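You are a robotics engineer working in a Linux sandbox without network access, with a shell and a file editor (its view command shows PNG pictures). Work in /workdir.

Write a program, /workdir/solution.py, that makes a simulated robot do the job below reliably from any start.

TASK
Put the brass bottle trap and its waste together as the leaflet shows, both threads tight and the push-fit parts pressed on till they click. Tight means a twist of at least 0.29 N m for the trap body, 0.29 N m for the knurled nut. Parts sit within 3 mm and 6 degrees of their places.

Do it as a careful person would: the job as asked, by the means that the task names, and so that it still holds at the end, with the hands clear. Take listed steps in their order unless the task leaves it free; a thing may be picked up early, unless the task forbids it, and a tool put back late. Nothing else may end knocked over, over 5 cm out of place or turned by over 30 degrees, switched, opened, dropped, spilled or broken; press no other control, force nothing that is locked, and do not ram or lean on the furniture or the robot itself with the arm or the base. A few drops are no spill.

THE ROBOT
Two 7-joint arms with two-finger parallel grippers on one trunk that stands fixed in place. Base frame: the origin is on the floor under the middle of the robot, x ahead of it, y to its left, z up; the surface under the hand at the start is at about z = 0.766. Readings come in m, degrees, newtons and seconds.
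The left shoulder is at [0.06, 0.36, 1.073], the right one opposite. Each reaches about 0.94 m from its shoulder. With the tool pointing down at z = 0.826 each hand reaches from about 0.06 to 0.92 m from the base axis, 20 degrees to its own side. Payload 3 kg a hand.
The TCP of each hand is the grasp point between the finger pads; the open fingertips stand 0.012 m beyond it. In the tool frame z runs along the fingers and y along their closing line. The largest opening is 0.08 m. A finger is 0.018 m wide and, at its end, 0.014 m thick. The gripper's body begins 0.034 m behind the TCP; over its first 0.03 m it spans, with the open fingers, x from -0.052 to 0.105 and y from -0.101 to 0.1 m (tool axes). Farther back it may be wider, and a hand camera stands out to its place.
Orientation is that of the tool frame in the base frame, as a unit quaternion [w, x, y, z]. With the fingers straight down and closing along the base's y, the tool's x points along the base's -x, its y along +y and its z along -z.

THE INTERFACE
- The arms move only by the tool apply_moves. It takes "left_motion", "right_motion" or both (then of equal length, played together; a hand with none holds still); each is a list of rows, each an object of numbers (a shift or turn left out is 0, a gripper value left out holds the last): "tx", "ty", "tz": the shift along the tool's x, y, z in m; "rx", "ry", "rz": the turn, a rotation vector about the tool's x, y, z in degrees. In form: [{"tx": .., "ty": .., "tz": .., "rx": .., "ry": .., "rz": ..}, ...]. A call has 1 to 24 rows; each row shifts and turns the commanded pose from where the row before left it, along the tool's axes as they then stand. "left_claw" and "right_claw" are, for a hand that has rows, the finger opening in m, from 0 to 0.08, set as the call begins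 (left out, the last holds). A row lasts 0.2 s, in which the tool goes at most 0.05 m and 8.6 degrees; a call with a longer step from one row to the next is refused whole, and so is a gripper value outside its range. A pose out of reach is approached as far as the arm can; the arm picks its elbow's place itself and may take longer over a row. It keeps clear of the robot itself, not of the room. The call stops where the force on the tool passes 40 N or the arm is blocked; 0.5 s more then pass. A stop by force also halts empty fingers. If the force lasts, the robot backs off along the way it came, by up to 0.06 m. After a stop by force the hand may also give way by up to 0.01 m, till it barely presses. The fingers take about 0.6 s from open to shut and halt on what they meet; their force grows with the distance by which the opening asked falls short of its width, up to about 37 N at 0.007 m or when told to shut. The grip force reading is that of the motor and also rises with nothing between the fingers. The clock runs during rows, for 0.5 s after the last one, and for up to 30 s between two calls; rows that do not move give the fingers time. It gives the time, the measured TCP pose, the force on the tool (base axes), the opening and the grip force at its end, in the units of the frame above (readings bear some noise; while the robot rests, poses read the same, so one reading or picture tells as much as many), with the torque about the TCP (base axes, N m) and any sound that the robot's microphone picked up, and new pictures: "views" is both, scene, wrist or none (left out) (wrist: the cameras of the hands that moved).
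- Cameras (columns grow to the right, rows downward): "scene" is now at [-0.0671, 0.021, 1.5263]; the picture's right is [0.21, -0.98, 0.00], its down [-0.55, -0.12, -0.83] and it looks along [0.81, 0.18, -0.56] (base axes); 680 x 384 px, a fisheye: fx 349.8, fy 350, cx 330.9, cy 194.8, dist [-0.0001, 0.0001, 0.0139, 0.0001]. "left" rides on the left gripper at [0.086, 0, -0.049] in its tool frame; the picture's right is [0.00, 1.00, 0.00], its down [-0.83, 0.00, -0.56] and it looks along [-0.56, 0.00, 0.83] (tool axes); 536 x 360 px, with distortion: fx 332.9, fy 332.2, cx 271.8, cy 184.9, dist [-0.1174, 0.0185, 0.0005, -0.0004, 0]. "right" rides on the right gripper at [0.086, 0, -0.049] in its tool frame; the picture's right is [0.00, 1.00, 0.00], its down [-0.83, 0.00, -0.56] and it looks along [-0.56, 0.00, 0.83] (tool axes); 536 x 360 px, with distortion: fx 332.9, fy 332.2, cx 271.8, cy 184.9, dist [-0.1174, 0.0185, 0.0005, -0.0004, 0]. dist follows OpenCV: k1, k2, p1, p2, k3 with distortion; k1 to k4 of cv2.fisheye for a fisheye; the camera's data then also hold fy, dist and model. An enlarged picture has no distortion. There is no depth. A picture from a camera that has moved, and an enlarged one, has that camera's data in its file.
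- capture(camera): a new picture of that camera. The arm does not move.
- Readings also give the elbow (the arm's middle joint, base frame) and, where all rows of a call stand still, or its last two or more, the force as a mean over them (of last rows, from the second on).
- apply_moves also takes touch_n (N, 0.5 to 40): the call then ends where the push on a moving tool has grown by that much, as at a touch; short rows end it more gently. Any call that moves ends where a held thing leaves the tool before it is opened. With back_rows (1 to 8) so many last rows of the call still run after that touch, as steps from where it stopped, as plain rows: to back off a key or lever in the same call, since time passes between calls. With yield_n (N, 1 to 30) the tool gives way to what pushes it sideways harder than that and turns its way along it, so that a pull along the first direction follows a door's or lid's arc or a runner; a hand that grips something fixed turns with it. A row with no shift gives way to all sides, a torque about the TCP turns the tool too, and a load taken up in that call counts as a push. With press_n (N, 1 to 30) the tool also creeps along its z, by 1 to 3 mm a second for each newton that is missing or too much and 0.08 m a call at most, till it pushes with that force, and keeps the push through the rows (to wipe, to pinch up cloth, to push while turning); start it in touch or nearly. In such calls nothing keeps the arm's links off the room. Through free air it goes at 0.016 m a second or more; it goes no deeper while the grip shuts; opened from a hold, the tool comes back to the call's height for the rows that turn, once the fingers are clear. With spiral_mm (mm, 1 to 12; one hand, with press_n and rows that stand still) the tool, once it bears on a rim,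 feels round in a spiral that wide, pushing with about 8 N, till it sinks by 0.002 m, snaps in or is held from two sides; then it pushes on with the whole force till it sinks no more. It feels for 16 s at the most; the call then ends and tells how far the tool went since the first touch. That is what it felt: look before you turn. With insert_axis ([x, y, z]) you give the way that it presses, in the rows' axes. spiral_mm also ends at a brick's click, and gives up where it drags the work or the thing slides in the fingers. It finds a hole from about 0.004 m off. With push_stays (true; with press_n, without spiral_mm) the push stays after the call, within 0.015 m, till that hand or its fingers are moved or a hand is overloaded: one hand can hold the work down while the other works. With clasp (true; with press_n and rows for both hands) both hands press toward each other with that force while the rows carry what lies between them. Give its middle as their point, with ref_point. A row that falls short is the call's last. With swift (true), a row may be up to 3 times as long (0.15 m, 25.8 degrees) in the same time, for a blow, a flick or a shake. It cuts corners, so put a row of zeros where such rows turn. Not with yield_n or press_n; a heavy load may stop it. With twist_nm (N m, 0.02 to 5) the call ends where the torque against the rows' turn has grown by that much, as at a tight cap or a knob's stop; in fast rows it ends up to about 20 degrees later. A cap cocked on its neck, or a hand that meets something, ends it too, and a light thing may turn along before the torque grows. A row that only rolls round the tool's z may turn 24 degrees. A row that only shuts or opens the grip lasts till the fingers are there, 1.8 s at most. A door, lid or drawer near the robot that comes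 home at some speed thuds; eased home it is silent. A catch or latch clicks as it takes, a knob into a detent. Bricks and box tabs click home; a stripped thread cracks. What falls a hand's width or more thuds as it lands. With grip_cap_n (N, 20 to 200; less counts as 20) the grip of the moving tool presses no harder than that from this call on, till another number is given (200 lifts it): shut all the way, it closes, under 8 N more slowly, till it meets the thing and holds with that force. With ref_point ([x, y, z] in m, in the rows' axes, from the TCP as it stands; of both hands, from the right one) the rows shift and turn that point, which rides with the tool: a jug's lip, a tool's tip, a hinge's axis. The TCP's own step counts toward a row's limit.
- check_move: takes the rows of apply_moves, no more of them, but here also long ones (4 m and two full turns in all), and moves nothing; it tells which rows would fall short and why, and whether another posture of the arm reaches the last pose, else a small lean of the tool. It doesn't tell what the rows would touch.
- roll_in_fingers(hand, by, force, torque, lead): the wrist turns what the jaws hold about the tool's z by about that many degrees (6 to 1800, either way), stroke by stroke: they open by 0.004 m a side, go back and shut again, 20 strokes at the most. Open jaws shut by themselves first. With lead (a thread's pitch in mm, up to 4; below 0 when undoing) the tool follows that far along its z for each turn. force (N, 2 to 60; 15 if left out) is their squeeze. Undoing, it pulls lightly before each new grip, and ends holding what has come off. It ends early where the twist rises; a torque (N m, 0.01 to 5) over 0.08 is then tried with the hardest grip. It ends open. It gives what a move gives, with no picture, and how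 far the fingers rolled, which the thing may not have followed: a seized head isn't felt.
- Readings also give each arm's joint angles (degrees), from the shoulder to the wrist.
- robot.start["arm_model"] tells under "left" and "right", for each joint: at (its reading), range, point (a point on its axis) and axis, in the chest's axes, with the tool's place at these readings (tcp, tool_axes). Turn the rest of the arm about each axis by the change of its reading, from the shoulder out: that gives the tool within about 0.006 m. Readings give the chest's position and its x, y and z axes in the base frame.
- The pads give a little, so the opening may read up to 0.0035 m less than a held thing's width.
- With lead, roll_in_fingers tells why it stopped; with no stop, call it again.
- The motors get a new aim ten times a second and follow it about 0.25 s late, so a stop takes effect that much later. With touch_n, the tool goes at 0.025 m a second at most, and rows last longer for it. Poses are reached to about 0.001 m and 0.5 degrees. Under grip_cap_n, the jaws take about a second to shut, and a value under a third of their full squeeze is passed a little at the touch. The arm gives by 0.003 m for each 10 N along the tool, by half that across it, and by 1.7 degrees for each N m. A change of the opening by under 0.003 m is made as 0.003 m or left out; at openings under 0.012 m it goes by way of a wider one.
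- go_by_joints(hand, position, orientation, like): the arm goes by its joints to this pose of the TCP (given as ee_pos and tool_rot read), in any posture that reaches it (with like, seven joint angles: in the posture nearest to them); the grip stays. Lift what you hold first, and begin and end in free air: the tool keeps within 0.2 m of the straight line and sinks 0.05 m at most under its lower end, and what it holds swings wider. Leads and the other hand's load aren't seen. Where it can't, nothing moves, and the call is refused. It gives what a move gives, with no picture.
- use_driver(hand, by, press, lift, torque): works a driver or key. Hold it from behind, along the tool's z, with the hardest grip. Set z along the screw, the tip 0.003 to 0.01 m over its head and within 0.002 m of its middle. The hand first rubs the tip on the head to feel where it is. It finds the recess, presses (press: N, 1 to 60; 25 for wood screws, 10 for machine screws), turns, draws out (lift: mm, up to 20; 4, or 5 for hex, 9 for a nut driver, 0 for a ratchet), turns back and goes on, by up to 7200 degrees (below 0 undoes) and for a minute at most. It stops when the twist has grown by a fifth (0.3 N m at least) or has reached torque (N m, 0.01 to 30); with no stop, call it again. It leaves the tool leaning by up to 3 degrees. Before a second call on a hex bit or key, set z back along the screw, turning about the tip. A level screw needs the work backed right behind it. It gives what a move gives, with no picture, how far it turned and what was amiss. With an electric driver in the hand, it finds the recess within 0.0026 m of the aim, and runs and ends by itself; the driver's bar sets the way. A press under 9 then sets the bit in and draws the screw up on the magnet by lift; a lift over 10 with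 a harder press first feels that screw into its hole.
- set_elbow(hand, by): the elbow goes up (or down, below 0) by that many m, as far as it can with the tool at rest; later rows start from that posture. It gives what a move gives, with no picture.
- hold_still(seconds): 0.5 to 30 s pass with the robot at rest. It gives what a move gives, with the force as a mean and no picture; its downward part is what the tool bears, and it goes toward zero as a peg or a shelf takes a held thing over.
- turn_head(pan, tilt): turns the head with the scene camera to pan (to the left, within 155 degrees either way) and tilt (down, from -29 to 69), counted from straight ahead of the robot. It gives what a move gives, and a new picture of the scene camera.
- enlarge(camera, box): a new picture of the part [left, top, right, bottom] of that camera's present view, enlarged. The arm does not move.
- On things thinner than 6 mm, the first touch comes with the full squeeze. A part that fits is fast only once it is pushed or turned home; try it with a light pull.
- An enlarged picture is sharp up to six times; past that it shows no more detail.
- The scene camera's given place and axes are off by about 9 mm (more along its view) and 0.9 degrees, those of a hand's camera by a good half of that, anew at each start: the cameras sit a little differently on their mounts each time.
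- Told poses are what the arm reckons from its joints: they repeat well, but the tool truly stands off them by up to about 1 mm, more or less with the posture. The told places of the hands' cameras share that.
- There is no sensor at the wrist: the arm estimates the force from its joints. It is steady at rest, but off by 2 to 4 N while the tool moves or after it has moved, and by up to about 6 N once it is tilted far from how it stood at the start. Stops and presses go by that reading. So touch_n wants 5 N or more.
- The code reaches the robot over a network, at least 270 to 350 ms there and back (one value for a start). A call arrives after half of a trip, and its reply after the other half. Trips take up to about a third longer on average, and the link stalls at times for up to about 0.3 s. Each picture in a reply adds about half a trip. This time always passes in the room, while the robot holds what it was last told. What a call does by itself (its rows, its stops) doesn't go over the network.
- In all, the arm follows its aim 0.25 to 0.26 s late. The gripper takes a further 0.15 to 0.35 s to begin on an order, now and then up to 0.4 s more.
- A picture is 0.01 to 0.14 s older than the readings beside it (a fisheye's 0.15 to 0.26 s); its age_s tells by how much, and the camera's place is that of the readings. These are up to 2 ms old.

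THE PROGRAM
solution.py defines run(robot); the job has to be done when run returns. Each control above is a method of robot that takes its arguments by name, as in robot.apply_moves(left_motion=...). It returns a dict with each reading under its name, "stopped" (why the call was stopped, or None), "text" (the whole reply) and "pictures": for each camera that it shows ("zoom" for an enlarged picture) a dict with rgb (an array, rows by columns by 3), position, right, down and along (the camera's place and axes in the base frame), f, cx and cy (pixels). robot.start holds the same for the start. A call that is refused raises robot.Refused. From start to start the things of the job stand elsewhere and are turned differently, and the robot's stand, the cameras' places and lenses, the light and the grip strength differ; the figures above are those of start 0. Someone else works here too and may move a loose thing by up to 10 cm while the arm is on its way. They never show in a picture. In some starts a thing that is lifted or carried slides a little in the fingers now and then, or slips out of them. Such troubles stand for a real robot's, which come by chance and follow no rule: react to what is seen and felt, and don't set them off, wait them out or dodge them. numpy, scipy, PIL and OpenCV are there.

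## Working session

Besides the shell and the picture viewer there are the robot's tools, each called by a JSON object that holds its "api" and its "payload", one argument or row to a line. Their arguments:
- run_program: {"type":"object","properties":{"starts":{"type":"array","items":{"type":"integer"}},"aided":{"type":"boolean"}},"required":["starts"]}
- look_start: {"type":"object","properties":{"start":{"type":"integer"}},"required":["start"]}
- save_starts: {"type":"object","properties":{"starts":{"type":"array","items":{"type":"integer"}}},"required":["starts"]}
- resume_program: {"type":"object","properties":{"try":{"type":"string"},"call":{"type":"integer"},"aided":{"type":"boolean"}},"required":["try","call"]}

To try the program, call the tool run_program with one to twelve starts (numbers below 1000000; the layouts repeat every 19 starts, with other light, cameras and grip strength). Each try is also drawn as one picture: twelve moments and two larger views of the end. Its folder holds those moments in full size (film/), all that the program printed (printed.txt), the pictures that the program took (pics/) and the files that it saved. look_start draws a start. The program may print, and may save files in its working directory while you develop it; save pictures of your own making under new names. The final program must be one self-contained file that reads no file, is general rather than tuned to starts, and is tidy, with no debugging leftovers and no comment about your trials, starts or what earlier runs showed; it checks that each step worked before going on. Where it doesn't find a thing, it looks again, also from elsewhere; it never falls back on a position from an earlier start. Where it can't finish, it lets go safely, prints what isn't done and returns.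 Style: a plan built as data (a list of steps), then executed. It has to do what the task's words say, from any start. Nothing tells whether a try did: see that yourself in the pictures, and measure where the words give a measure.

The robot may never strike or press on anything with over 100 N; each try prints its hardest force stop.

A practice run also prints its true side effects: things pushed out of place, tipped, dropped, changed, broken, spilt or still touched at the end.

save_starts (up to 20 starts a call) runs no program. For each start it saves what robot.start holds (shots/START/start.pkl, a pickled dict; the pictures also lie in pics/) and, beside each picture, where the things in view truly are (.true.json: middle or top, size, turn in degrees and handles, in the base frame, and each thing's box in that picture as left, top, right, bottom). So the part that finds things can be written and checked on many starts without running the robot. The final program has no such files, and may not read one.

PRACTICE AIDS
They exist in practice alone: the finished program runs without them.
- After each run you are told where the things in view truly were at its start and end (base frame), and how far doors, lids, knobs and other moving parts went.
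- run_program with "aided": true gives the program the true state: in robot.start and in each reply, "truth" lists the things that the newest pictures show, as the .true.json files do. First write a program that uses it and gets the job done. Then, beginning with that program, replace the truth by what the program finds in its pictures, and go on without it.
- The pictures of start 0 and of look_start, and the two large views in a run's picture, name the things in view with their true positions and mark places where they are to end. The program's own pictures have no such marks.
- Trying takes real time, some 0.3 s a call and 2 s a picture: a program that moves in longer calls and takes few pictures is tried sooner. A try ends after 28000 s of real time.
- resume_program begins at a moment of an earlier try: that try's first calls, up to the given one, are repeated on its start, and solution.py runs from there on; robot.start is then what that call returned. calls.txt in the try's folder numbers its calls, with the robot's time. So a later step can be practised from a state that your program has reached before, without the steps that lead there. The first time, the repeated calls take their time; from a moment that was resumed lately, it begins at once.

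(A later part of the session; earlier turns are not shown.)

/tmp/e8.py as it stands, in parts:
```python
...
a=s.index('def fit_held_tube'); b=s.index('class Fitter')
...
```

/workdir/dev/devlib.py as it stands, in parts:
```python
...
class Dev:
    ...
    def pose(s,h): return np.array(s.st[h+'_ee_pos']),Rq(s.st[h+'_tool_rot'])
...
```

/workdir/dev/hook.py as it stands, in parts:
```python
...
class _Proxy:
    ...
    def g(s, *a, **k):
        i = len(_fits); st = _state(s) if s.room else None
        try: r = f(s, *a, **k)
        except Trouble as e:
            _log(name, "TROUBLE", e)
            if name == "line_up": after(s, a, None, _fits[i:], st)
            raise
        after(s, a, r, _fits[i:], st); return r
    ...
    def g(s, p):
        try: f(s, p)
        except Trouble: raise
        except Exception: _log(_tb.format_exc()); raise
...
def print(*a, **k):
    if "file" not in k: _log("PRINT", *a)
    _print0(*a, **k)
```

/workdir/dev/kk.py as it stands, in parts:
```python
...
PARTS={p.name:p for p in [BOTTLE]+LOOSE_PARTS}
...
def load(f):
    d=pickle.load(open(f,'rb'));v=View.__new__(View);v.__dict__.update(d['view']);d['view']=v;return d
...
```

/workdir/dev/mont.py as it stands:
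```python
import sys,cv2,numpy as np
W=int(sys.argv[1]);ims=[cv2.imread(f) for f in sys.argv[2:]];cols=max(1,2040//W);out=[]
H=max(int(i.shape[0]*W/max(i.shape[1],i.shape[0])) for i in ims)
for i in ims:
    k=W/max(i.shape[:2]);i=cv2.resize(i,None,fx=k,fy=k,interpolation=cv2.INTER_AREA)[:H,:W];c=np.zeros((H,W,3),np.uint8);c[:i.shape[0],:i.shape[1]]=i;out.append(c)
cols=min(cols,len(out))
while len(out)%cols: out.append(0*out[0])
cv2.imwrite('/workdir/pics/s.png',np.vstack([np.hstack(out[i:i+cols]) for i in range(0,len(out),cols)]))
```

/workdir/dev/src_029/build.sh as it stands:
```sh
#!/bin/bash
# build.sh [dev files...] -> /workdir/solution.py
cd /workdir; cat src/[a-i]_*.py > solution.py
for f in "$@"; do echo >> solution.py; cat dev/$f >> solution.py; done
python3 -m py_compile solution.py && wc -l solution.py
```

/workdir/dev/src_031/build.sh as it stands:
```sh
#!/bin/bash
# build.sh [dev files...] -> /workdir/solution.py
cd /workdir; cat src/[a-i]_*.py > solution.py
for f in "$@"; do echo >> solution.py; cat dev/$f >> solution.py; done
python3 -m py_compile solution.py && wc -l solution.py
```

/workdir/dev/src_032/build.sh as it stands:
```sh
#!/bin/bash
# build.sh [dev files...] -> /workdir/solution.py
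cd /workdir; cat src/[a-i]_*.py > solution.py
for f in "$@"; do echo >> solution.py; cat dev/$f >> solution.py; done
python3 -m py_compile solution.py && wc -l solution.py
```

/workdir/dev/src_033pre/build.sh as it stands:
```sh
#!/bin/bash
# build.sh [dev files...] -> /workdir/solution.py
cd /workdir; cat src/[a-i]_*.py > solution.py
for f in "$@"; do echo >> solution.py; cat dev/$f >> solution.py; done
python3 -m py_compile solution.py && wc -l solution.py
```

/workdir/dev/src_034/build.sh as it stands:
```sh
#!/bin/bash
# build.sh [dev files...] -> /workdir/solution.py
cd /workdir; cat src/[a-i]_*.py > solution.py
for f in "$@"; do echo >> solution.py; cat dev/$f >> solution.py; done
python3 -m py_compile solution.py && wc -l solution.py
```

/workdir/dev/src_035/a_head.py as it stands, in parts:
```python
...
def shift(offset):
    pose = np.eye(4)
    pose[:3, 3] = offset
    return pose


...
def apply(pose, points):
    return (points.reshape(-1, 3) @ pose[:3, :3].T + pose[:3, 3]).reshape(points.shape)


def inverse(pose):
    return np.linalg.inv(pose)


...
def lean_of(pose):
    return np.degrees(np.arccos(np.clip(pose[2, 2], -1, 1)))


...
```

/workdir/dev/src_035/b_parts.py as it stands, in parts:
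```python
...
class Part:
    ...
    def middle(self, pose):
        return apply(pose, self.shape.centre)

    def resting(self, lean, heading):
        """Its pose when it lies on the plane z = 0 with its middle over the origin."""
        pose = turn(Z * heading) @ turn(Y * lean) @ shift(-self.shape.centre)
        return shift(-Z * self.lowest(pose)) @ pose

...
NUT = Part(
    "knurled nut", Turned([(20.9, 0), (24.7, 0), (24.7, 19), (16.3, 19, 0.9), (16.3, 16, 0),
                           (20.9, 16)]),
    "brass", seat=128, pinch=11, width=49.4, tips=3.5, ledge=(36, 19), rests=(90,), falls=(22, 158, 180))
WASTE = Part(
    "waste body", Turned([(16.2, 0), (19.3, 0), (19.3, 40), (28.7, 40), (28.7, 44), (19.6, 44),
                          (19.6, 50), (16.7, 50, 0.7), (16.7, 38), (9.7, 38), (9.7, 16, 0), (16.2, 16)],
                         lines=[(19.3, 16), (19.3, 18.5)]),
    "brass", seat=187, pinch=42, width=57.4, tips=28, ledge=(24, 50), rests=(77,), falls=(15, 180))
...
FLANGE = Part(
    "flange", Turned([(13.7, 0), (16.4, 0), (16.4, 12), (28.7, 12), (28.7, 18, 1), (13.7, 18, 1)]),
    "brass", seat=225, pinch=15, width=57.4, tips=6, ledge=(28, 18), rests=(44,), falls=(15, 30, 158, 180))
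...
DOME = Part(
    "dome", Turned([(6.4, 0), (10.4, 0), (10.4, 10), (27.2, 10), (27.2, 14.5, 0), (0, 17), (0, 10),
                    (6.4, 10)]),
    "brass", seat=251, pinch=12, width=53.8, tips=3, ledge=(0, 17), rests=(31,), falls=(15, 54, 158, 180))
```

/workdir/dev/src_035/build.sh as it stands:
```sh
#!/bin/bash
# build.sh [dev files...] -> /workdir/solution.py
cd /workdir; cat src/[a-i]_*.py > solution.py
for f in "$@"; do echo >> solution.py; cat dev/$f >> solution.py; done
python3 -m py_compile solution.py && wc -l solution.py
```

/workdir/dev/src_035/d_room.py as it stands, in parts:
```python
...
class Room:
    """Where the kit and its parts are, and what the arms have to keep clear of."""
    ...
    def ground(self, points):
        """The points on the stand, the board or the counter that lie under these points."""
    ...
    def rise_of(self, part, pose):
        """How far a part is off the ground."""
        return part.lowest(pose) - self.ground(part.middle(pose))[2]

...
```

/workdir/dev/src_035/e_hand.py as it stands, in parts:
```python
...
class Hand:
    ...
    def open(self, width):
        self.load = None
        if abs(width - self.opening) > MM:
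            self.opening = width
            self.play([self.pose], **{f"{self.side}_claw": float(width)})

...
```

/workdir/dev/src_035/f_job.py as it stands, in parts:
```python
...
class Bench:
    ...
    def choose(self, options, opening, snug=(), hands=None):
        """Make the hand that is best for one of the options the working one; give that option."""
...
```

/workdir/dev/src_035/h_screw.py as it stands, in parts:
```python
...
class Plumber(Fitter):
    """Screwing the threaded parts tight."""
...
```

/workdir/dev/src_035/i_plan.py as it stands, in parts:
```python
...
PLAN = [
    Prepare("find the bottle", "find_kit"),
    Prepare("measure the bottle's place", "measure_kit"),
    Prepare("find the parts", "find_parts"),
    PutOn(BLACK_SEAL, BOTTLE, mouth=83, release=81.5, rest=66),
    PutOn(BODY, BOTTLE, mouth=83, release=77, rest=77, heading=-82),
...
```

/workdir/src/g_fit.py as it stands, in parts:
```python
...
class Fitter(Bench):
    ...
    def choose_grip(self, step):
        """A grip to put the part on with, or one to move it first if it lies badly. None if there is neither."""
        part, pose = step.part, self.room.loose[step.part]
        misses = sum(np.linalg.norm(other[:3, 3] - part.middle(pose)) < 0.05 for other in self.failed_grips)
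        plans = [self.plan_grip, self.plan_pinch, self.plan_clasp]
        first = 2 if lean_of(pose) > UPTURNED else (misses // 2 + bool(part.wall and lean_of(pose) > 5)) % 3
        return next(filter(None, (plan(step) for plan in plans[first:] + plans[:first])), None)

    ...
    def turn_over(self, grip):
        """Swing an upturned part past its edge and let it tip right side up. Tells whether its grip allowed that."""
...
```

```bash
cd /workdir; cat src/f_job.py src/h_screw.py
```

```text
# ---------------------------------------------------------------- the work

GOOD_FIT = 0.48
HEAD_POSES = (0, 48), (25, 45), (-25, 45), (0, 32), (0, 62)
# Views of the bottle that tell a hand camera's error: yaw, shift toward the robot, height.
CALIBRATION_VIEWS = (0, 0.05, 0.205), (-60, 0, 0.155), (60, 0, 0.155), (0, 0, 0.112)
YAWS = range(-180, 180, 10)
HOVER = 35  # mm over the trap at which a held part is measured
TILTS = 0, 15, -15, 30, -30, 45, -45, 60, -60, 68, -68, 78, -78, 90, -90


class Bench:
    """Getting about and finding things."""

    def __init__(self, robot):
        self.robot = robot
        self.sounds = []
        self.hands = [Hand(robot, side, self.sounds) for side in ("left", "right")]
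        self.hand = self.hands[0]
        self.head = Camera(robot, "scene")
        self.head_pose = None
        self.room = None
        self.misses = []
        self.fallen = set()

    def choose(self, options, opening, snug=(), hands=None):
        """Make the hand that is best for one of the options the working one; give that option."""
        best = None
        for hand in hands or sorted(self.hands, key=lambda hand: hand is not self.hand):
            limit = best.cost - 0.4 if best else np.inf
            option = best_option(self.room, hand.arm, hand.joints, options, hand_balls(opening), snug, limit)
            if option:
                best, chosen = option, hand
        if best is None:
            raise Trouble("neither hand can get there")
        self.hand = chosen
        return best

    def cross(self, hand, goal, joints):
        """Take a hand to a pose by a clear route, if there is one."""
        for choice in range(4):
            routes = clear_routes(self.room, hand.arm, hand.joints, hand.pose, goal, joints, hand.balls())
            if choice >= len(routes):
                break
            up, over, posture = routes[choice]
            if not np.allclose(up, hand.pose):
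                hand.glide(up)
            with suppress(self.robot.Refused):
                hand.swing_to(over, posture)
                if not np.allclose(over, goal):
                    hand.glide(goal)
                return True
        return False

    def park(self, hand):
        if np.linalg.norm((hand.pose - hand.rest)[:3, 3]) < 0.01:
            return
        if self.room is None:
            hand.glide(hand.rest)
            return
        joints = hand.arm.solve(hand.rest[None], hand.arm.seeds[1:2], 40)[0][0]
        for _ in range(4):
            if self.cross(hand, hand.rest, joints):
                return
            self.edge_away(hand)
        raise Trouble(f"the {hand.side} hand finds no way back")

    def edge_away(self, hand):
        """Move a hand a little, whichever way gives it the most room."""
        paths = np.array([[shift(way * length) @ hand.pose for length in (0.02, 0.04)]
                          for way in (-hand.pose[:3, 2], Z, X, -X, Y, -Y)])
        postures, reached = hand.arm.follow(paths, np.tile(hand.joints, (len(paths), 1)))
        gaps = self.room.gaps(hand.arm, postures, hand.balls()).min(axis=1)
        hand.glide(paths[np.where(reached, gaps, -1).argmax(), -1], touch_n=12)

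    def park_both(self):
        for hand in self.hands:
            self.park(hand)

    def gets_to(self, option):
        """Take the working hand to the beginning of an option, with the other one out of the way."""
        self.park(self.hands[self.hand is self.hands[0]])
        for make_room in self.park, self.edge_away, self.edge_away:
            if self.cross(self.hand, option.path[0], option.joints):
                return True
            make_room(self.hand)
        return self.cross(self.hand, option.path[0], option.joints)

    def travel(self, option):
        if not self.gets_to(option):
            raise Trouble("there is no clear way")

    def look_down_on(self, point, height=0.08, yaw=0):
        """Take a hand over a point, so that its camera sees it."""
        options = [Option(abs(wrapped(turned - yaw)) / 90 + abs(tilt) / 30,
                          [tool_pose(point, turned, tilt) @ shift(-Z * height)])
                   for turned in YAWS for tilt in (0, 20, -20)]
        self.travel(self.choose(options, 0.08))

    def find_kit(self):
        """Find the bottle in its stand with the head camera."""
        self.park_both()
        spots = np.mgrid[0.25:1.0:0.006, -0.7:0.7:0.006, 0:1].reshape(3, -1).T
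        spots[:, 2] = COUNTER_HEIGHT - COUNTER.high[2] + STAND.high[2]
        for pan, tilt in HEAD_POSES:
            self.turn_head(pan, tilt)
            view = self.head.look(self.head_pose, apply(self.head_pose, circle(1, 0.3) * 0.48 + Z))
            for score, pose in scan(view, BOTTLE, spots, view.coloured("brass"), [0])[:1]:
                if score > 0.4:
                    self.room = Room(shift(pose[:3, 3]))
                    return
        raise Trouble("the bottle is nowhere to be seen")

    def turn_head(self, pan, tilt):
        reply = self.robot.turn_head(pan=float(pan), tilt=float(tilt))
        self.head_pose = camera_pose(reply["pictures"]["scene"])

    def measure_kit(self):
        """Measure the bottle's place and each hand camera's error; the height comes from a touch."""
        for hand in self.hands[::-1]:
            views = [self.view_bottle(hand, *where) for where in CALIBRATION_VIEWS]
            self.calibrate_from(hand, views, 0.025)
            if not any(self.calibrate_from(hand, views, span) for span in (0.004, 0.025, 0.004)):
                hand.camera.correction = np.eye(4)
                raise Trouble("the views of the bottle disagree")
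        lift = self.touch_bottle()
        self.room.kit = shift(Z * lift) @ self.room.kit
        for hand in self.hands:
            hand.camera.correction = shift(hand.mount[:3, :3].T @ Z * -lift) @ hand.camera.correction

    def view_bottle(self, hand, yaw, back, height):
        room = self.room
        inward = unit(apply(inverse(room.kit), hand.arm.points[0]) * [1, 1, 0])
        options = [Option(abs(turned) / 60 + pull / 0.04,
                          [room.kit @ tool_pose(Z * height - X * back + inward * pull, yaw + turned)])
                   for turned in (0, 20, -20) for pull in (0, 0.02, 0.04, 0.06)]
        self.travel(self.choose(options, 0.08, hands=[hand]))
        view = hand.look(BOTTLE.middle(room.kit), 0.065 + back)
        if back:
            sight = unit(BOTTLE.middle(room.kit) - view.eye)
            score, pose = fit(view, BOTTLE, room.kit, level(back) + [slide(sight, 0.02)])
            if score < 0.35:
                raise Trouble("the hand camera does not see the bottle")
            room.kit = shift(sight * (room.kit - pose)[2, 3] / sight[2]) @ pose
        return view

    def calibrate_from(self, hand, views, span):
        """Set a hand camera's error by the views that fit. Tells whether all of them do, and agree."""
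        room, fits = self.room, []
        middle = BOTTLE.middle(room.kit)
        for view in views:
            view.camera = view.told @ hand.camera.correction
            freedoms = level(span) + [slide(unit(middle - view.eye), 0.7 * span), swing(Z, 250 * span)]
            fits.append((view, *fit(view, BOTTLE, room.kit, freedoms)))
        good = [(view, pose) for view, score, pose in fits if score > GOOD_FIT]
        if not good:
            return False
        sightings = [(view.told, apply(inverse(view.camera), BOTTLE.middle(pose))) for view, pose in good]
        correction, point, miss = calibrate(sightings, middle)
        hand.camera.correction = shift(hand.mount[:3, :3].T @ Z * (point - middle)[2]) @ correction
        heading = np.median([heading_of(pose[:3, 0]) for _, pose in good])
        room.kit = shift([*point[:2], room.kit[2, 3]]) @ turn(Z * heading)
        return len(good) == len(views) and miss < 2.5 * MM

    def touch_bottle(self):
        """Feel the bottle's rim with the fingertips; tell how much higher it is than thought."""
        rim = BOTTLE.shape.height + FINGERTIP
        options = [Option(abs(yaw) / 90, [self.room.kit @ tool_pose(Z * (rim + 0.02), yaw)]) for yaw in YAWS]
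        self.travel(self.choose(options, 0.03))
        self.hand.open(0.03)
        above = self.hand.pose
        touched = self.hand.feel(shift(-Z * 0.045) @ above, 6)
        height = self.hand.measured[2, 3] - 0.4 * MM
        self.hand.glide(above)
        if not touched:
            raise Trouble("the bottle's rim was not felt")
        return height - rim - self.room.kit[2, 3]

    def find_parts(self):
        self.survey(self.overview(), LOOSE_PARTS)

    def overview(self):
        """The head camera's pictures of the four quarters of the work place, set right by the bottle."""
        self.park_both()
        spots = self.room.spots()[::7]
        way = spots.mean(axis=0) - self.head_pose[:3, 3]
        self.turn_head(heading_of(way), 90 - np.degrees(np.arccos(-unit(way)[2])))
        offsets = (spots - self.room.kit[:3, 3] + [0.06, 0.025, 0])[:, :2]
        quarters = [spots[(offsets * side > -0.06).all(axis=1)] for side in itertools.product((1, -1), repeat=2)]
        views = [self.head.look(self.head_pose, np.vstack([quarter, quarter + Z * 0.1])) for quarter in quarters]
        score, pose = fit(views[0], BOTTLE, self.room.kit, level(0.05), self.room.stack(but=BOTTLE))
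        for view in views if score > 0.35 else ():
            view.camera = shift((self.room.kit - pose)[:3, 3]) @ view.camera
        return views

    def survey(self, views, parts):
        """Note where the parts are: the best fits go first, and no two share a place in a picture."""
        room, hits, spots = self.room, [], self.room.spots()
        free = {view: np.ones(view.rgb.shape[:2], np.uint8) for view in views}
        for view in views:
            view.blank(free[view], [(part.shape, room.pose_of(part)) for part in room.fitted])
            for part in parts:
                room.loose.pop(part, None)
                mask = view.coloured(part.colour) * free[view]
                for score, pose in self.scan_for(view, part, spots, mask):
                    score -= 0.15 * sum(other is part and agree(part, pose, missed, 0.02, 35)
                                        for other, missed in self.misses)
                    hits.append((view, part, score, pose))
        for view, part, score, pose in sorted(hits, key=lambda hit: -evidence(*hit)):
            skin = apply(pose, part.shape.skin(0.005))
            if score > 0.33 and part not in room.loose and view.share(free[view], skin) > 0.5:
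                room.loose[part] = pose
                for other in views:
                    other.blank(free[other], part.solids(pose))

    def scan_for(self, view, part, spots, mask):
        """Fits of a loose part as it is laid out, or as it may lie after a fall."""
        if part in self.fallen:
            return scan(view, part, spots, mask, (0, *part.rests, *part.falls))
        return scan(view, part, spots + Z * part.pedestal * MM, mask, (0, *part.rests))

    def find(self, part):
        """Look for a part with the head camera and, failing that, with the hands all round."""
        alike = [other for other in LOOSE_PARTS if other.colour == part.colour and other not in self.room.fitted]
        self.survey(self.overview(), alike)
        for x, y, yaw in (0.05, -0.08, 70), (0.05, 0.1, -70), (0, -0.26, 0), (-0.2, -0.2, 0), (-0.2, 0.15, 0):
            if part in self.room.loose:
                return
            known = dict(self.room.loose)
            spot = apply(self.room.kit, np.array([x, y, 0]))
            self.look_down_on(spot, 0.28, yaw)
            self.survey([self.hand.look(spot, 0.3)], [part])
            self.room.loose.update(known)
        if part not in self.room.loose:
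            raise Trouble("it is nowhere to be seen")

    def examine(self, part):
        """Fit a loose part anew in a close picture; forget its place if it is not there."""
        room, hand = self.room, self.hand
        guess = room.loose.pop(part)
        view = hand.look(part.middle(guess), part.shape.reach + 0.025 + 0.02 * bool(part.extras))
        blockers = hand.solids() + room.stack()

        def freed(score, pose):
            """A fit that takes no surface for granted, if that is clearly better."""
            sight = unit(part.middle(pose) - view.eye)
            rating, free = fit(view, part, pose, level(0.003) + [slide(sight, 0.014)] + leaning(pose, 8), blockers)
            sunk = max(0, -room.rise_of(part, free))
            free = pose if agree(part, pose, free, 0.0035, 4) else shift(sight * sunk / sight[2]) @ free
            return (score, pose) if sunk > 4 * MM else better((score, pose), (rating, free))

        aloft = room.rise_of(part, guess) > 0.012
        freedoms = level(0.004) + leaning(guess, 12) if aloft else lying_freely(part, guess, 0.02)
        hits = [freed(*fit(view, part, guess, freedoms, blockers))]
        if hits[0][0] < GOOD_FIT + 0.07 * (not aloft) or part.extras:
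            spots = room.spots()
            spots = spots[np.linalg.norm((spots - part.middle(guess))[:, :2], axis=1) < 0.04]
            hits += [freed(*fit(view, part, pose, lying_freely(part, pose, 0.004), blockers))
                     for _, pose in self.scan_for(view, part, spots, view.coloured(part.colour))[:3]]
        score, pose = max(hits, key=lambda hit: evidence(view, part, *hit, blockers))
        if score < GOOD_FIT or any(np.linalg.norm(other.middle(place) - part.middle(pose)) < 0.02
                                   for other, place in room.loose.items() if other.colour == part.colour):
            self.misses.append((part, guess))
            return None
        room.loose[part] = pose
        return pose

    def look_again_at(self, part):
        """Examine a loose part from above; forget its place if no hand gets over it."""
        pose = self.room.loose[part]
        try:
            self.look_down_on(part.middle(pose), 0.14 + part.shape.height / 2)
        except Trouble:
            self.misses.append((part, self.room.loose.pop(part)))
        else:
            self.examine(part)

    def locate_trap(self, view, part):
        """Set the trap's axis by a close picture: first by all of the trap, then by one of its parts."""
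        room, pose = self.room, self.room.pose_of(part)
        others, hand = room.stack(but=part), self.hand.solids()
        trap = replace(part, extras=[(shape, inverse(pose) @ place) for shape, place in room.stack()])
        score, seen = fit(view, trap, pose, level(0.004), hand)
        if score > 0.33 + 0.025 * np.linalg.norm((seen - pose)[:3, 3]) / MM:
            score, closer = search(view, part, seen, level(0.0006), 1.2, hand + others, rounds=8)
            seen = closer if score > 0.4 and agree(part, seen, closer, 1.3 * MM) else seen
            room.kit = shift((seen - pose)[:3, 3]) @ room.kit


PITCH = 2.0    # mm
TURNS = 3
TIGHT = 0.32   # N m: over the twist asked, as the arm only estimates it
AIM = 0.5      # N m
STIFF = 0.055  # N m by which the twist grows for each degree once the seal bears


class Plumber(Fitter):
    """Screwing the threaded parts tight."""

    def __init__(self, robot):
        super().__init__(robot)
        self.turned = {}

    def screw_tight(self, step):
        part, room = step.part, self.room
        self.turned.setdefault(part, 0.0)
        tool, span = self.take_up_strokes(step)
        hand, posture, roll = self.hand, self.hand.joints, lean_of(tool) > 179

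        def at(angle, turned):
            """The tool at an angle along its stroke, when the part has been turned so far."""
            height = part.seat + PITCH * max(0, TURNS - turned / 360)
            return room.on_axis(height, -angle) @ tool

        def sweep(first, last, per_row, driving):
            angles = np.linspace(first, last, int(abs(last - first) / per_row) + 2)[1:]
            hand.play([at(angle, self.turned[part] + driving * (angle - first)) for angle in angles])
            self.turned[part] += driving * (last - first)
            return last

        angle, twists = 0.0, [0.0]
        while not is_tight(twists) and len(twists) < 16:
            if angle > span - 14:
                angle = sweep(angle, 0, 22 if roll else 8.3, False)
                if abs(hand.joints - posture).max() > 5:  # the elbow creeps from stroke to stroke
                    with suppress(self.robot.Refused):
                        hand.swing_to(hand.pose, posture)
            if abs(hand.shut(step.squeeze) / MM - part.width + 1) > 3:
                hand.open(opening_for(part, 10))
                raise Trouble("the fingers do not get hold of it")
            free = 360 * TURNS - 6 - self.turned[part]
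            if free > 3:
                angle = sweep(angle, min(span, angle + free), 12 if roll else 8.3, True)
                hand.open(opening_for(part, 10))
            else:
                angle = sweep(angle, angle + max(4.5, 2 + (AIM - max(0, twists[-1])) / STIFF), 2, True)
                twists.append(self.let_go_and_weigh(part))
        if not roll:
            sweep(angle, 0, 8.3, False)
        hand.glide(hand.pose @ shift(-Z * 0.05), 0.02)
        if not is_tight(twists):
            raise Trouble(f"the twist is only {twists[-1]:.2f} N m")
        self.check_thread(step)

    def let_go_and_weigh(self, part):
        """The twist that the fingers hold: the drop in the torque as they open."""
        hand = self.hand
        held = hand.reading("moment")[2]
        hand.open(opening_for(part, 10))
        hand.play([hand.pose] * 3)
        return held - hand.reading("moment")[2]

    def take_up_strokes(self, step):
        """Bring a hand round the part, at the beginning of the longest stroke that it can make.

        Gives the tool's pose there in the frame of the part, and the stroke's angle.
        """
        part, room = step.part, self.room
        height = part.seat + PITCH * max(0, TURNS - self.turned[part] / 360)
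        room.fitted[part] = shift(Z * (height * MM - room.fitted[part][2, 3])) @ room.fitted[part]
        options = []
        for span, tilt, yaw in itertools.product(step.strokes, step.tilts, YAWS):
            tool = tool_pose(Z * step.grip * MM, yaw, tilt)
            tool = shift(-0.004 * tool[:3, 2] * [1, 1, 0]) @ tool
            arc = [room.on_axis(height, -angle) @ tool for angle in np.linspace(0, span, 7)]
            options.append(Option(250 / span + abs(tilt - step.tilts[0]) / 30, [arc[0] @ shift(-Z * 0.05), *arc]))
        option = self.choose(options, opening_for(part, 10), room.fitted)
        self.travel(option)
        tool = inverse(room.on_axis(height)) @ option.path[1]
        span = 6 * -rotation_of(option.path[2] @ inverse(option.path[1]))[2]
        self.hand.open(opening_for(part, 10))
        self.locate_trap(self.hand.look(part.middle(room.pose_of(part)), part.shape.reach + 0.03), part)
        if self.hand.feel(room.on_axis(height) @ tool, 8, 0.005):
            self.hand.glide(option.path[0])
            raise Trouble("the fingers met something on their way in")
        return tool, span

    def check_thread(self, step):
        """Check in a picture that the part has gone all the way down its thread."""
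        part, room = step.part, self.room
        room.fitted[part] = seat = shift(Z * part.seat * MM) @ turn(Z * (step.heading or 0))
        pose = self.inspect(PutOn(part, step.onto, part.seat + 8, part.seat, part.seat))
        room.fitted.setdefault(part, seat)
        if pose is None or room.height_of(pose) > part.seat + 2.5:
            raise Trouble("it is not screwed home")


def is_tight(twists):
    """Whether the twist was enough in three grips, or in two and well over that in one of them."""
    return sum((twist > TIGHT) + (twist > AIM - 0.05) / 2 for twist in twists) > 2
```

```bash
cd /workdir; cat src/d_room.py; awk 'length>120{print FILENAME": "FNR}' src/*.py
```

```text
# ---------------------------------------------------------------- the room and the arms

COUNTER_HEIGHT = 0.766
# In the kit's frame: the origin is on the board under the bottle, x points at the leaflet.
COUNTER = Block((-355, 350), (-385, 900), (-800, -9))
BOARD = Block((-100, 210), (-370, 210), (-9, 0))
LEAFLET = Block((0, 100), (-370, 50), (0, 306)), shift(X * 0.0945) @ turn(Y * 12.8)
JUG = Turned([(0, 0), (62, 0), (62, 138), (0, 138)]), shift([0.272, 0.24, 0])
KEEP_OUT = [
    Block((-90, 350), (228, 900), (-9, 38)),       # small toiletries beside the board
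    Block((-150, 350), (295, 900), (-9, 60)),
    Block((100, 350), (300, 900), (-9, 275)),      # tall bottles
    Block((250, 350), (-385, 900), (-9, 120)),     # glasses behind the board
    Block((190, 350), (-24, 900), (535, 1500)),    # wall cupboard
    Block((350, 900), (-900, 900), (-800, 1500)),  # walls
    Block((-900, 900), (-900, -685), (-800, 1500))]
TRUNK = Block((-300, 110), (-170, 170), (0, 1650))

# In the tool's frame.
FINGERTIP = 0.012
HAND_BODY = np.vstack([block.skin(0.013) for block in (
    Block((-22, 22), (-102, 102), (-100, -34)), Block((-32, 32), (-65, 65), (-105, -50)),
    Block((-52, -32), (-18, 18), (-100, -48)), Block((66, 106), (-20, 20), (-69, -30)))])


def fingers(opening):
    """The two fingers at an opening, as solids in the tool's frame."""
    return [(block, turn(Z * side) @ shift(Y * opening / 2)) for side in (0, 180) for block in (
        Block((-9, 9), (0, 15.5), (3, 12)), Block((-9, 9), (0, 20), (-8, 3)),
        Block((-10.5, 10.5), (0, 27), (-34, -8)))]


def hand_balls(opening, load=None):
    """The hand and what it holds, as bunches of points in the tool's frame with a margin for each."""
    groups = [(HAND_BODY, 4 * MM)]
    groups += [(apply(pose, block.skin(0.01)), MM / 2) for block, pose in fingers(opening)]
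    if load:
        groups += [(apply(pose, shape.skin(0.012)), 2 * MM) for shape, pose in load[0].solids(load[1])]
    balls = np.vstack([np.c_[points, np.full(len(points), margin)] for points, margin in groups])
    bunches = [np.resize(balls, (len(balls) // 32 * 32 + 32, 4))]
    while len(bunches) < 32:
        bunches = [half for bunch in bunches
                   for half in np.split(bunch[bunch[:, np.ptp(bunch, axis=0).argmax()].argsort()], 2)]
    return np.array(bunches)[..., :3], np.array(bunches)[..., 3]


class Room:
    """Where the kit and its parts are, and what the arms have to keep clear of."""

    def __init__(self, kit):
        self.kit = kit
        self.loose = {}
        self.fitted = {BOTTLE: np.eye(4)}

    def pose_of(self, part):
        return self.kit @ self.fitted[part] if part in self.fitted else self.loose[part]

    def on_axis(self, height, heading=0.0):
        """The pose of an upright part on the trap's axis, with its foot at a height in mm."""
        return self.kit @ shift(Z * height * MM) @ turn(Z * heading)

    def height_of(self, pose):
        return (pose[2, 3] - self.kit[2, 3]) / MM

    def heading_of(self, pose):
        return heading_of(self.kit[:3, :3].T @ pose[:3, 0])

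    def stack(self, but=None):
        return [solid for part in self.fitted if part is not but
                for solid in part.solids(self.pose_of(part))]

    def ground(self, points):
        """The points on the stand, the board or the counter that lie under these points."""
        local = apply(inverse(self.kit), points)
        local[..., 2] = COUNTER.high[2]
        for block in (BOARD, STAND):
            over = ((local > block.low) & (local < block.high))[..., :2].all(axis=-1)
            local[..., 2] = np.where(over, block.high[2], local[..., 2])
        return apply(self.kit, local)

    def rise_of(self, part, pose):
        """How far a part is off the ground."""
        return part.lowest(pose) - self.ground(part.middle(pose))[2]

    def spots(self):
        """A grid of the places where a loose part can be."""
        local = np.mgrid[-0.34:0.22:0.004, -0.38:0.33:0.004, 0:1].reshape(3, -1).T
        block, pose = LEAFLET
        return self.ground(apply(self.kit, local[block.distance(apply(inverse(pose), local)) > 0.008]))

    def solids(self, snug):
        """All solids, each with whether the hand may come close to it."""
        yield from ((block, self.kit, True) for block in (COUNTER, BOARD))
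        yield from ((block, self.kit, False) for block in KEEP_OUT)
        yield from ((shape, self.kit @ pose, False) for shape, pose in (LEAFLET, JUG))
        yield TRUNK, np.eye(4), False
        for part in (*self.fitted, *self.loose):
            yield from ((*solid, part in snug) for solid in part.solids(self.pose_of(part)))

    def clearance(self, points, margins, snug=(), enough=0.04):
        """The least free gap round each set of balls; close work counts only where it touches."""
        least = np.full(points.shape[:-2], enough)
        margins, centres = np.broadcast_to(margins, points.shape[:-1]), points.mean(axis=-2)
        reach = (np.linalg.norm(points - centres[..., None, :], axis=-1) + margins).max(axis=-1)
        for shape, pose, close in self.solids(snug):
            near = shape.distance(apply(inverse(pose), centres)) < reach + np.maximum(least, 0) * (not close)
            gaps = (shape.distance(apply(inverse(pose), points[near])) - margins[near]).min(axis=-1)
            least[near] = np.minimum(least[near], np.where(close & (gaps >= 0), enough, gaps))
        return least

    def hand_clearance(self, poses, balls, snug=()):
        """The least free gap round a hand in each of the poses."""
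        poses = poses[..., None, :, :]
        points = balls[0] @ np.swapaxes(poses[..., :3, :3], -1, -2) + poses[..., None, :3, 3]
        return self.clearance(points, balls[1], snug, 0.025).min(axis=-1)

    def gaps(self, arm, postures, balls):
        """The least free gap round an arm and its hand in each posture."""
        tools = arm.forward(postures.reshape(-1, 7))[0].reshape(*postures.shape[:-1], 4, 4)
        return np.minimum(self.hand_clearance(tools, balls), self.clearance(arm.balls(postures), arm.RADII))


class Arm:
    """The kinematics of one arm, for many postures (rows of joint angles) at once."""

    RADII = np.array([75, 75, 75, 70, 60, 50, 70, 65, 65, 65, 58]) * MM
    EASY = np.array([15, 10, 0, 105, 0, 65, -20])

    def __init__(self, model, chest):
        self.zero = np.array(model["at"])
        self.low, self.high = np.array(model["range"]).T
        self.points = apply(chest, np.array(model["point"]))
        self.axes = unit(np.array(model["axis"])) @ chest[:3, :3].T
        self.tool = shift(model["tcp"])
        self.tool[:3, :3] = Rotation.from_matrix(np.array(model["tool_axes"]).T).as_matrix()
        self.tool = chest @ self.tool
        spread = np.array([60, 45, 75, 45, 120, 55, 130]) * np.random.default_rng(0).uniform(-1, 1, (24, 7))
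        spread[:3, :6], spread[:3, 6] = 0, (-110, 0, 80)
        self.seeds = self.EASY + spread

    def forward(self, joints):
        """The tool's pose, and a point on and the direction of each joint's axis."""
        turned, moved = np.eye(3) * np.ones((len(joints), 1, 1)), np.zeros((len(joints), 3))
        points, axes = [], []
        for point, axis, angle in zip(self.points, self.axes, (joints - self.zero).T):
            points.append(turned @ point + moved)
            axes.append(turned @ axis)
            turned = turned @ Rotation.from_rotvec(angle[:, None] * axis, degrees=True).as_matrix()
            moved = points[-1] - turned @ point
        chain = np.eye(4) * np.ones((len(joints), 1, 1))
        chain[:, :3, :3], chain[:, :3, 3] = turned, moved
        return chain @ self.tool, np.stack(points, axis=1), np.stack(axes, axis=1)

    def solve(self, goals, joints, rounds):
        """The postures nearest to the given ones that reach the goals, and whether they do."""
        joints, off = joints.copy(), np.ones(len(joints), bool)
        for _ in range(rounds):
            tools, points, axes = self.forward(joints[off])
            turns = Rotation.from_matrix(goals[off, :3, :3] @ np.swapaxes(tools[:, :3, :3], 1, 2))
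            misses = np.c_[goals[off, :3, 3] - tools[:, :3, 3], turns.as_rotvec() / 4]
            slopes = np.concatenate([np.cross(axes, tools[:, None, :3, 3] - points), axes / 4], axis=2)
            weights = np.linalg.solve(np.swapaxes(slopes, 1, 2) @ slopes + 3e-4 * np.eye(6), misses[..., None])
            steps = np.degrees(slopes @ weights)[..., 0]
            steps /= np.maximum(1, abs(steps).max(axis=1, keepdims=True) / 17)
            joints[off] = np.clip(joints[off] + steps, self.low, self.high)
            off[off] = np.linalg.norm(misses, axis=1) > MM
            if not off.any():
                break
        return joints, ~off

    def follow(self, paths, joints, rounds=14):
        """The postures along each path of poses, and whether the whole path is reached."""
        postures, reached = [], True
        for goals in np.swapaxes(paths, 0, 1):
            joints, there = self.solve(goals, joints, 14 if postures else rounds)
            postures.append(joints)
            reached = reached & there
        return np.stack(postures, axis=1), reached

    def play(self, postures):
        """How far the joints stay from their stops."""
        return np.minimum(postures - self.low, self.high - postures).min(axis=-1)

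    def balls(self, postures):
        """The middles of the balls of RADII that cover the links from the elbow on."""
        tools, points, axes = self.forward(postures.reshape(-1, 7))
        elbow, wrist, side, back = points[:, 3], points[:, 4], axes[:, 5], -tools[:, :3, 2]
        up = axes[:, 4] * np.sign(((elbow - wrist) * axes[:, 4]).sum(axis=1, keepdims=True))
        balls = [points[:, 2], elbow + 0.04 * axes[:, 3], elbow - 0.04 * axes[:, 3], wrist + 0.25 * up,
                 wrist + 0.17 * up + 0.05 * side, wrist + 0.09 * up + 0.08 * side, wrist + 0.075 * side,
                 wrist - 0.01 * side, *(tools[:, :3, 3] + back * way for way in (0.232, 0.167, 0.125))]
        return np.stack(balls, axis=1).reshape(*postures.shape[:-1], -1, 3)


@dataclass
class Option:
    """A way of doing something: the tool's poses, its cost and, once solved, the first posture."""
    cost: float
    path: list
    joints: np.ndarray = None


def best_option(room, arm, joints, options, balls, snug=(), limit=np.inf):
    """The cheapest option under the limit that the arm, now at joints, can follow with room to spare, or None."""
    options = [option for option in options if option.cost < limit]
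    if not options:
        return None
    paths = np.array([option.path for option in options])
    gaps = room.hand_clearance(paths, balls, snug).min(axis=1)
    costs = np.array([option.cost for option in options]) + 2.5 * np.clip(1 - gaps / 0.02, 0, 1) ** 2
    order = [i for i in np.argsort(costs) if gaps[i] >= 0]
    best, seeds = None, np.vstack([joints, arm.seeds])
    while order and costs[order[0]] < limit:
        batch, order = np.repeat(order[:8], len(seeds)), order[8:]
        postures, reached = arm.follow(paths[batch], np.resize(seeds, (len(batch), 7)), rounds=35)
        play = arm.play(postures).min(axis=1)
        gap = room.clearance(arm.balls(postures), arm.RADII).min(axis=1)
        totals = (costs[batch] + 3 * np.clip(1 - play / 30, 0, 1) + 1.5 * np.clip(1 - gap / 0.04, 0, 1)
                  + (((postures - arm.EASY) / (arm.high - arm.low)) ** 2).sum(axis=2).mean(axis=1)
                  + (((postures[:, 0] - joints)[:, [2, 4]] / 150) ** 2).sum(axis=1))
        smooth = abs(np.diff(postures[..., :6], axis=1)).max(axis=(1, 2), initial=0) < 50
        totals[~(reached & smooth & (play > 8) & (gap > 0))] = np.inf
        i = totals.argmin()
        if totals[i] < limit:
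            limit = totals[i]
            best = Option(limit, options[batch[i]].path, postures[i, 0])
    return best


SIDESTEPS = (0, 0), (-0.08, 0), (-0.1, 0.06), (-0.1, -0.06)
RISES = 0, 0.03, 0.06, 0.1, 0.15, 0.2, 0.26, 0.32


def clear_routes(room, arm, joints, start, goal, goal_joints, balls):
    """Routes between two poses, the lowest first: straight up, across by joints, straight down.

    A route is given as the two ends of its crossing and the posture at the second one.
    """
    low, legs = min(start[2, 3], goal[2, 3]), []
    for end, posture in (start, joints), (goal, goal_joints):
        ways = [room.kit[:3, :3] @ [x, y, max(0, low + rise - end[2, 3])]
                for x, y in SIDESTEPS for rise in RISES]
        paths = np.array([[shift(way * share) @ end for share in np.linspace(0, 1, 5)] for way in ways])
        postures, reached = arm.follow(paths, np.tile(posture, (len(ways), 1)))
        gaps = room.gaps(arm, postures, balls)
        clear = (gaps > min(0.002, gaps[0, 0] - MM)).all(axis=1)
        supple = arm.play(postures[:, -1]) > min(8, arm.play(posture) - 1)
        legs.append((paths[:, -1], postures[:, -1], gaps[0, 0], reached & clear & supple))
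    (ups, firsts, first_gap, rising), (overs, lasts, last_gap, sinking) = legs
    wanted = np.minimum(0.022, np.linspace(first_gap, last_gap, 22) - 2 * MM)
    for level_ones in True, False:
        pairs = np.argwhere(np.outer(rising, sinking) & (np.eye(len(ups)) == level_ones))
        if len(pairs):
            gaps = np.vstack([room.gaps(arm, np.linspace(firsts[i], lasts[j], 22, axis=1), balls)
                              for i, j in (batch.T for batch in np.array_split(pairs, len(pairs) // 20 + 1))])
            order = np.argsort(np.maximum(wanted - gaps, 0).max(axis=1), kind="stable")
            pairs = pairs[order][(gaps[order] > np.minimum(wanted, 0.004)).all(axis=1)]
        if len(pairs):
            break
    return [(ups[i], overs[j], lasts[j]) for i, j in pairs]
```

```bash
cd /workdir/dev; cat > t_over.py <<'E'
from kk import *
import time
class R:
    Refused=Exception
for run in sys.argv[1:]:
    r=R(); r.start=pickle.load(open('/workdir/runs/%s/start.pkl'%run,'rb'))
    d=pickle.load(open('/workdir/runs/%s/step03.pkl'%run,'rb')); st=d['state']
    for part in (NUT,FLANGE,DOME,WASTE):
      for lean in (180,158):
        p=Plumber(r); p.room=Room(st['kit']); p.room.loose={PARTS[a]:b for a,b in st['loose'].items() if PARTS[a].seat>part.seat or a=='waste body' and part is NUT}
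        spot=p.room.ground(apply(st['kit'],np.array([-0.03,-0.14,0])))
        p.room.loose={a:b for a,b in p.room.loose.items() if np.linalg.norm(a.middle(b)-spot)>0.07}
        p.room.loose[part]=shift(spot)@part.resting(lean,40)
        step=[q for q in PLAN if isinstance(q,PutOn) and q.part is part][0]
        t=time.time(); g=p.choose_grip(step)
        if g is None: print(part.name,lean,'no grip');continue
        h=p.hand; pose=p.room.loose.pop(part); h.pose=pose@g.tool; h.load=part,inverse(g.tool)
        def pd(options,opening):
            o=p.choose(options,opening,hands=[h]); print('   rise %.0f lean %.0f'%(p.room.rise_of(part,o.path[1]@h.load[1])*1e3,lean_of(o.path[1]@h.load[1])),end=' '); return o.path[1]
        p.put_down=pd
        try: ok=p.turn_over(g)
        except Trouble as e: ok=e
        print(part.name,lean,h.side,'final',g.final,'tilt %.0f'%(180-lean_of(h.pose)),ok,'%.1fs'%(time.time()-t),flush=True)
E
(timeout 100 python3 t_over.py 035_start311 > /tmp/o1.txt 2>&1 & timeout 100 python3 t_over.py 035_start312 > /tmp/o2.txt 2>&1; wait); cat /tmp/o1.txt /tmp/o2.txt
```

```text
   rise 36 lean 75 knurled nut 180 right final False tilt 20 True 2.8s
knurled nut 158 right final False tilt 20 False 0.8s
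   rise 28 lean 75 flange 180 left final False tilt 20 True 3.1s
   rise 4 lean 78 flange 158 left final False tilt 20 True 3.0s
   rise 36 lean 75 dome 180 left final False tilt 20 True 3.9s
dome 158 right final False tilt 20 False 1.2s
   rise 36 lean 75 waste body 180 right final False tilt 20 True 3.0s
waste body 158 right final False tilt 20 False 0.7s
   rise 36 lean 75 knurled nut 180 left final False tilt 20 True 3.3s
knurled nut 158 left final False tilt 20 False 0.8s
   rise 28 lean 75 flange 180 left final False tilt 20 True 2.9s
   rise 4 lean 78 flange 158 left final False tilt 20 True 2.5s
   rise 36 lean 75 dome 180 left final False tilt 20 True 3.7s
dome 158 right final False tilt 20 False 0.8s
   rise 36 lean 75 waste body 180 left final False tilt 20 True 3.3s
waste body 158 right final False tilt 20 False 0.7s
```

```bash
cd /workdir; src/build.sh; rm -rf dev/src_036; cp -r src dev/src_036; grep -n "open(\|pickle\|_log\|DEV" solution.py | grep -v "hand.open\|def open" ; python3 -m pyflakes solution.py 2>&1 | head
```

```text
1958 solution.py
python3.13: No module named pyflakes
```

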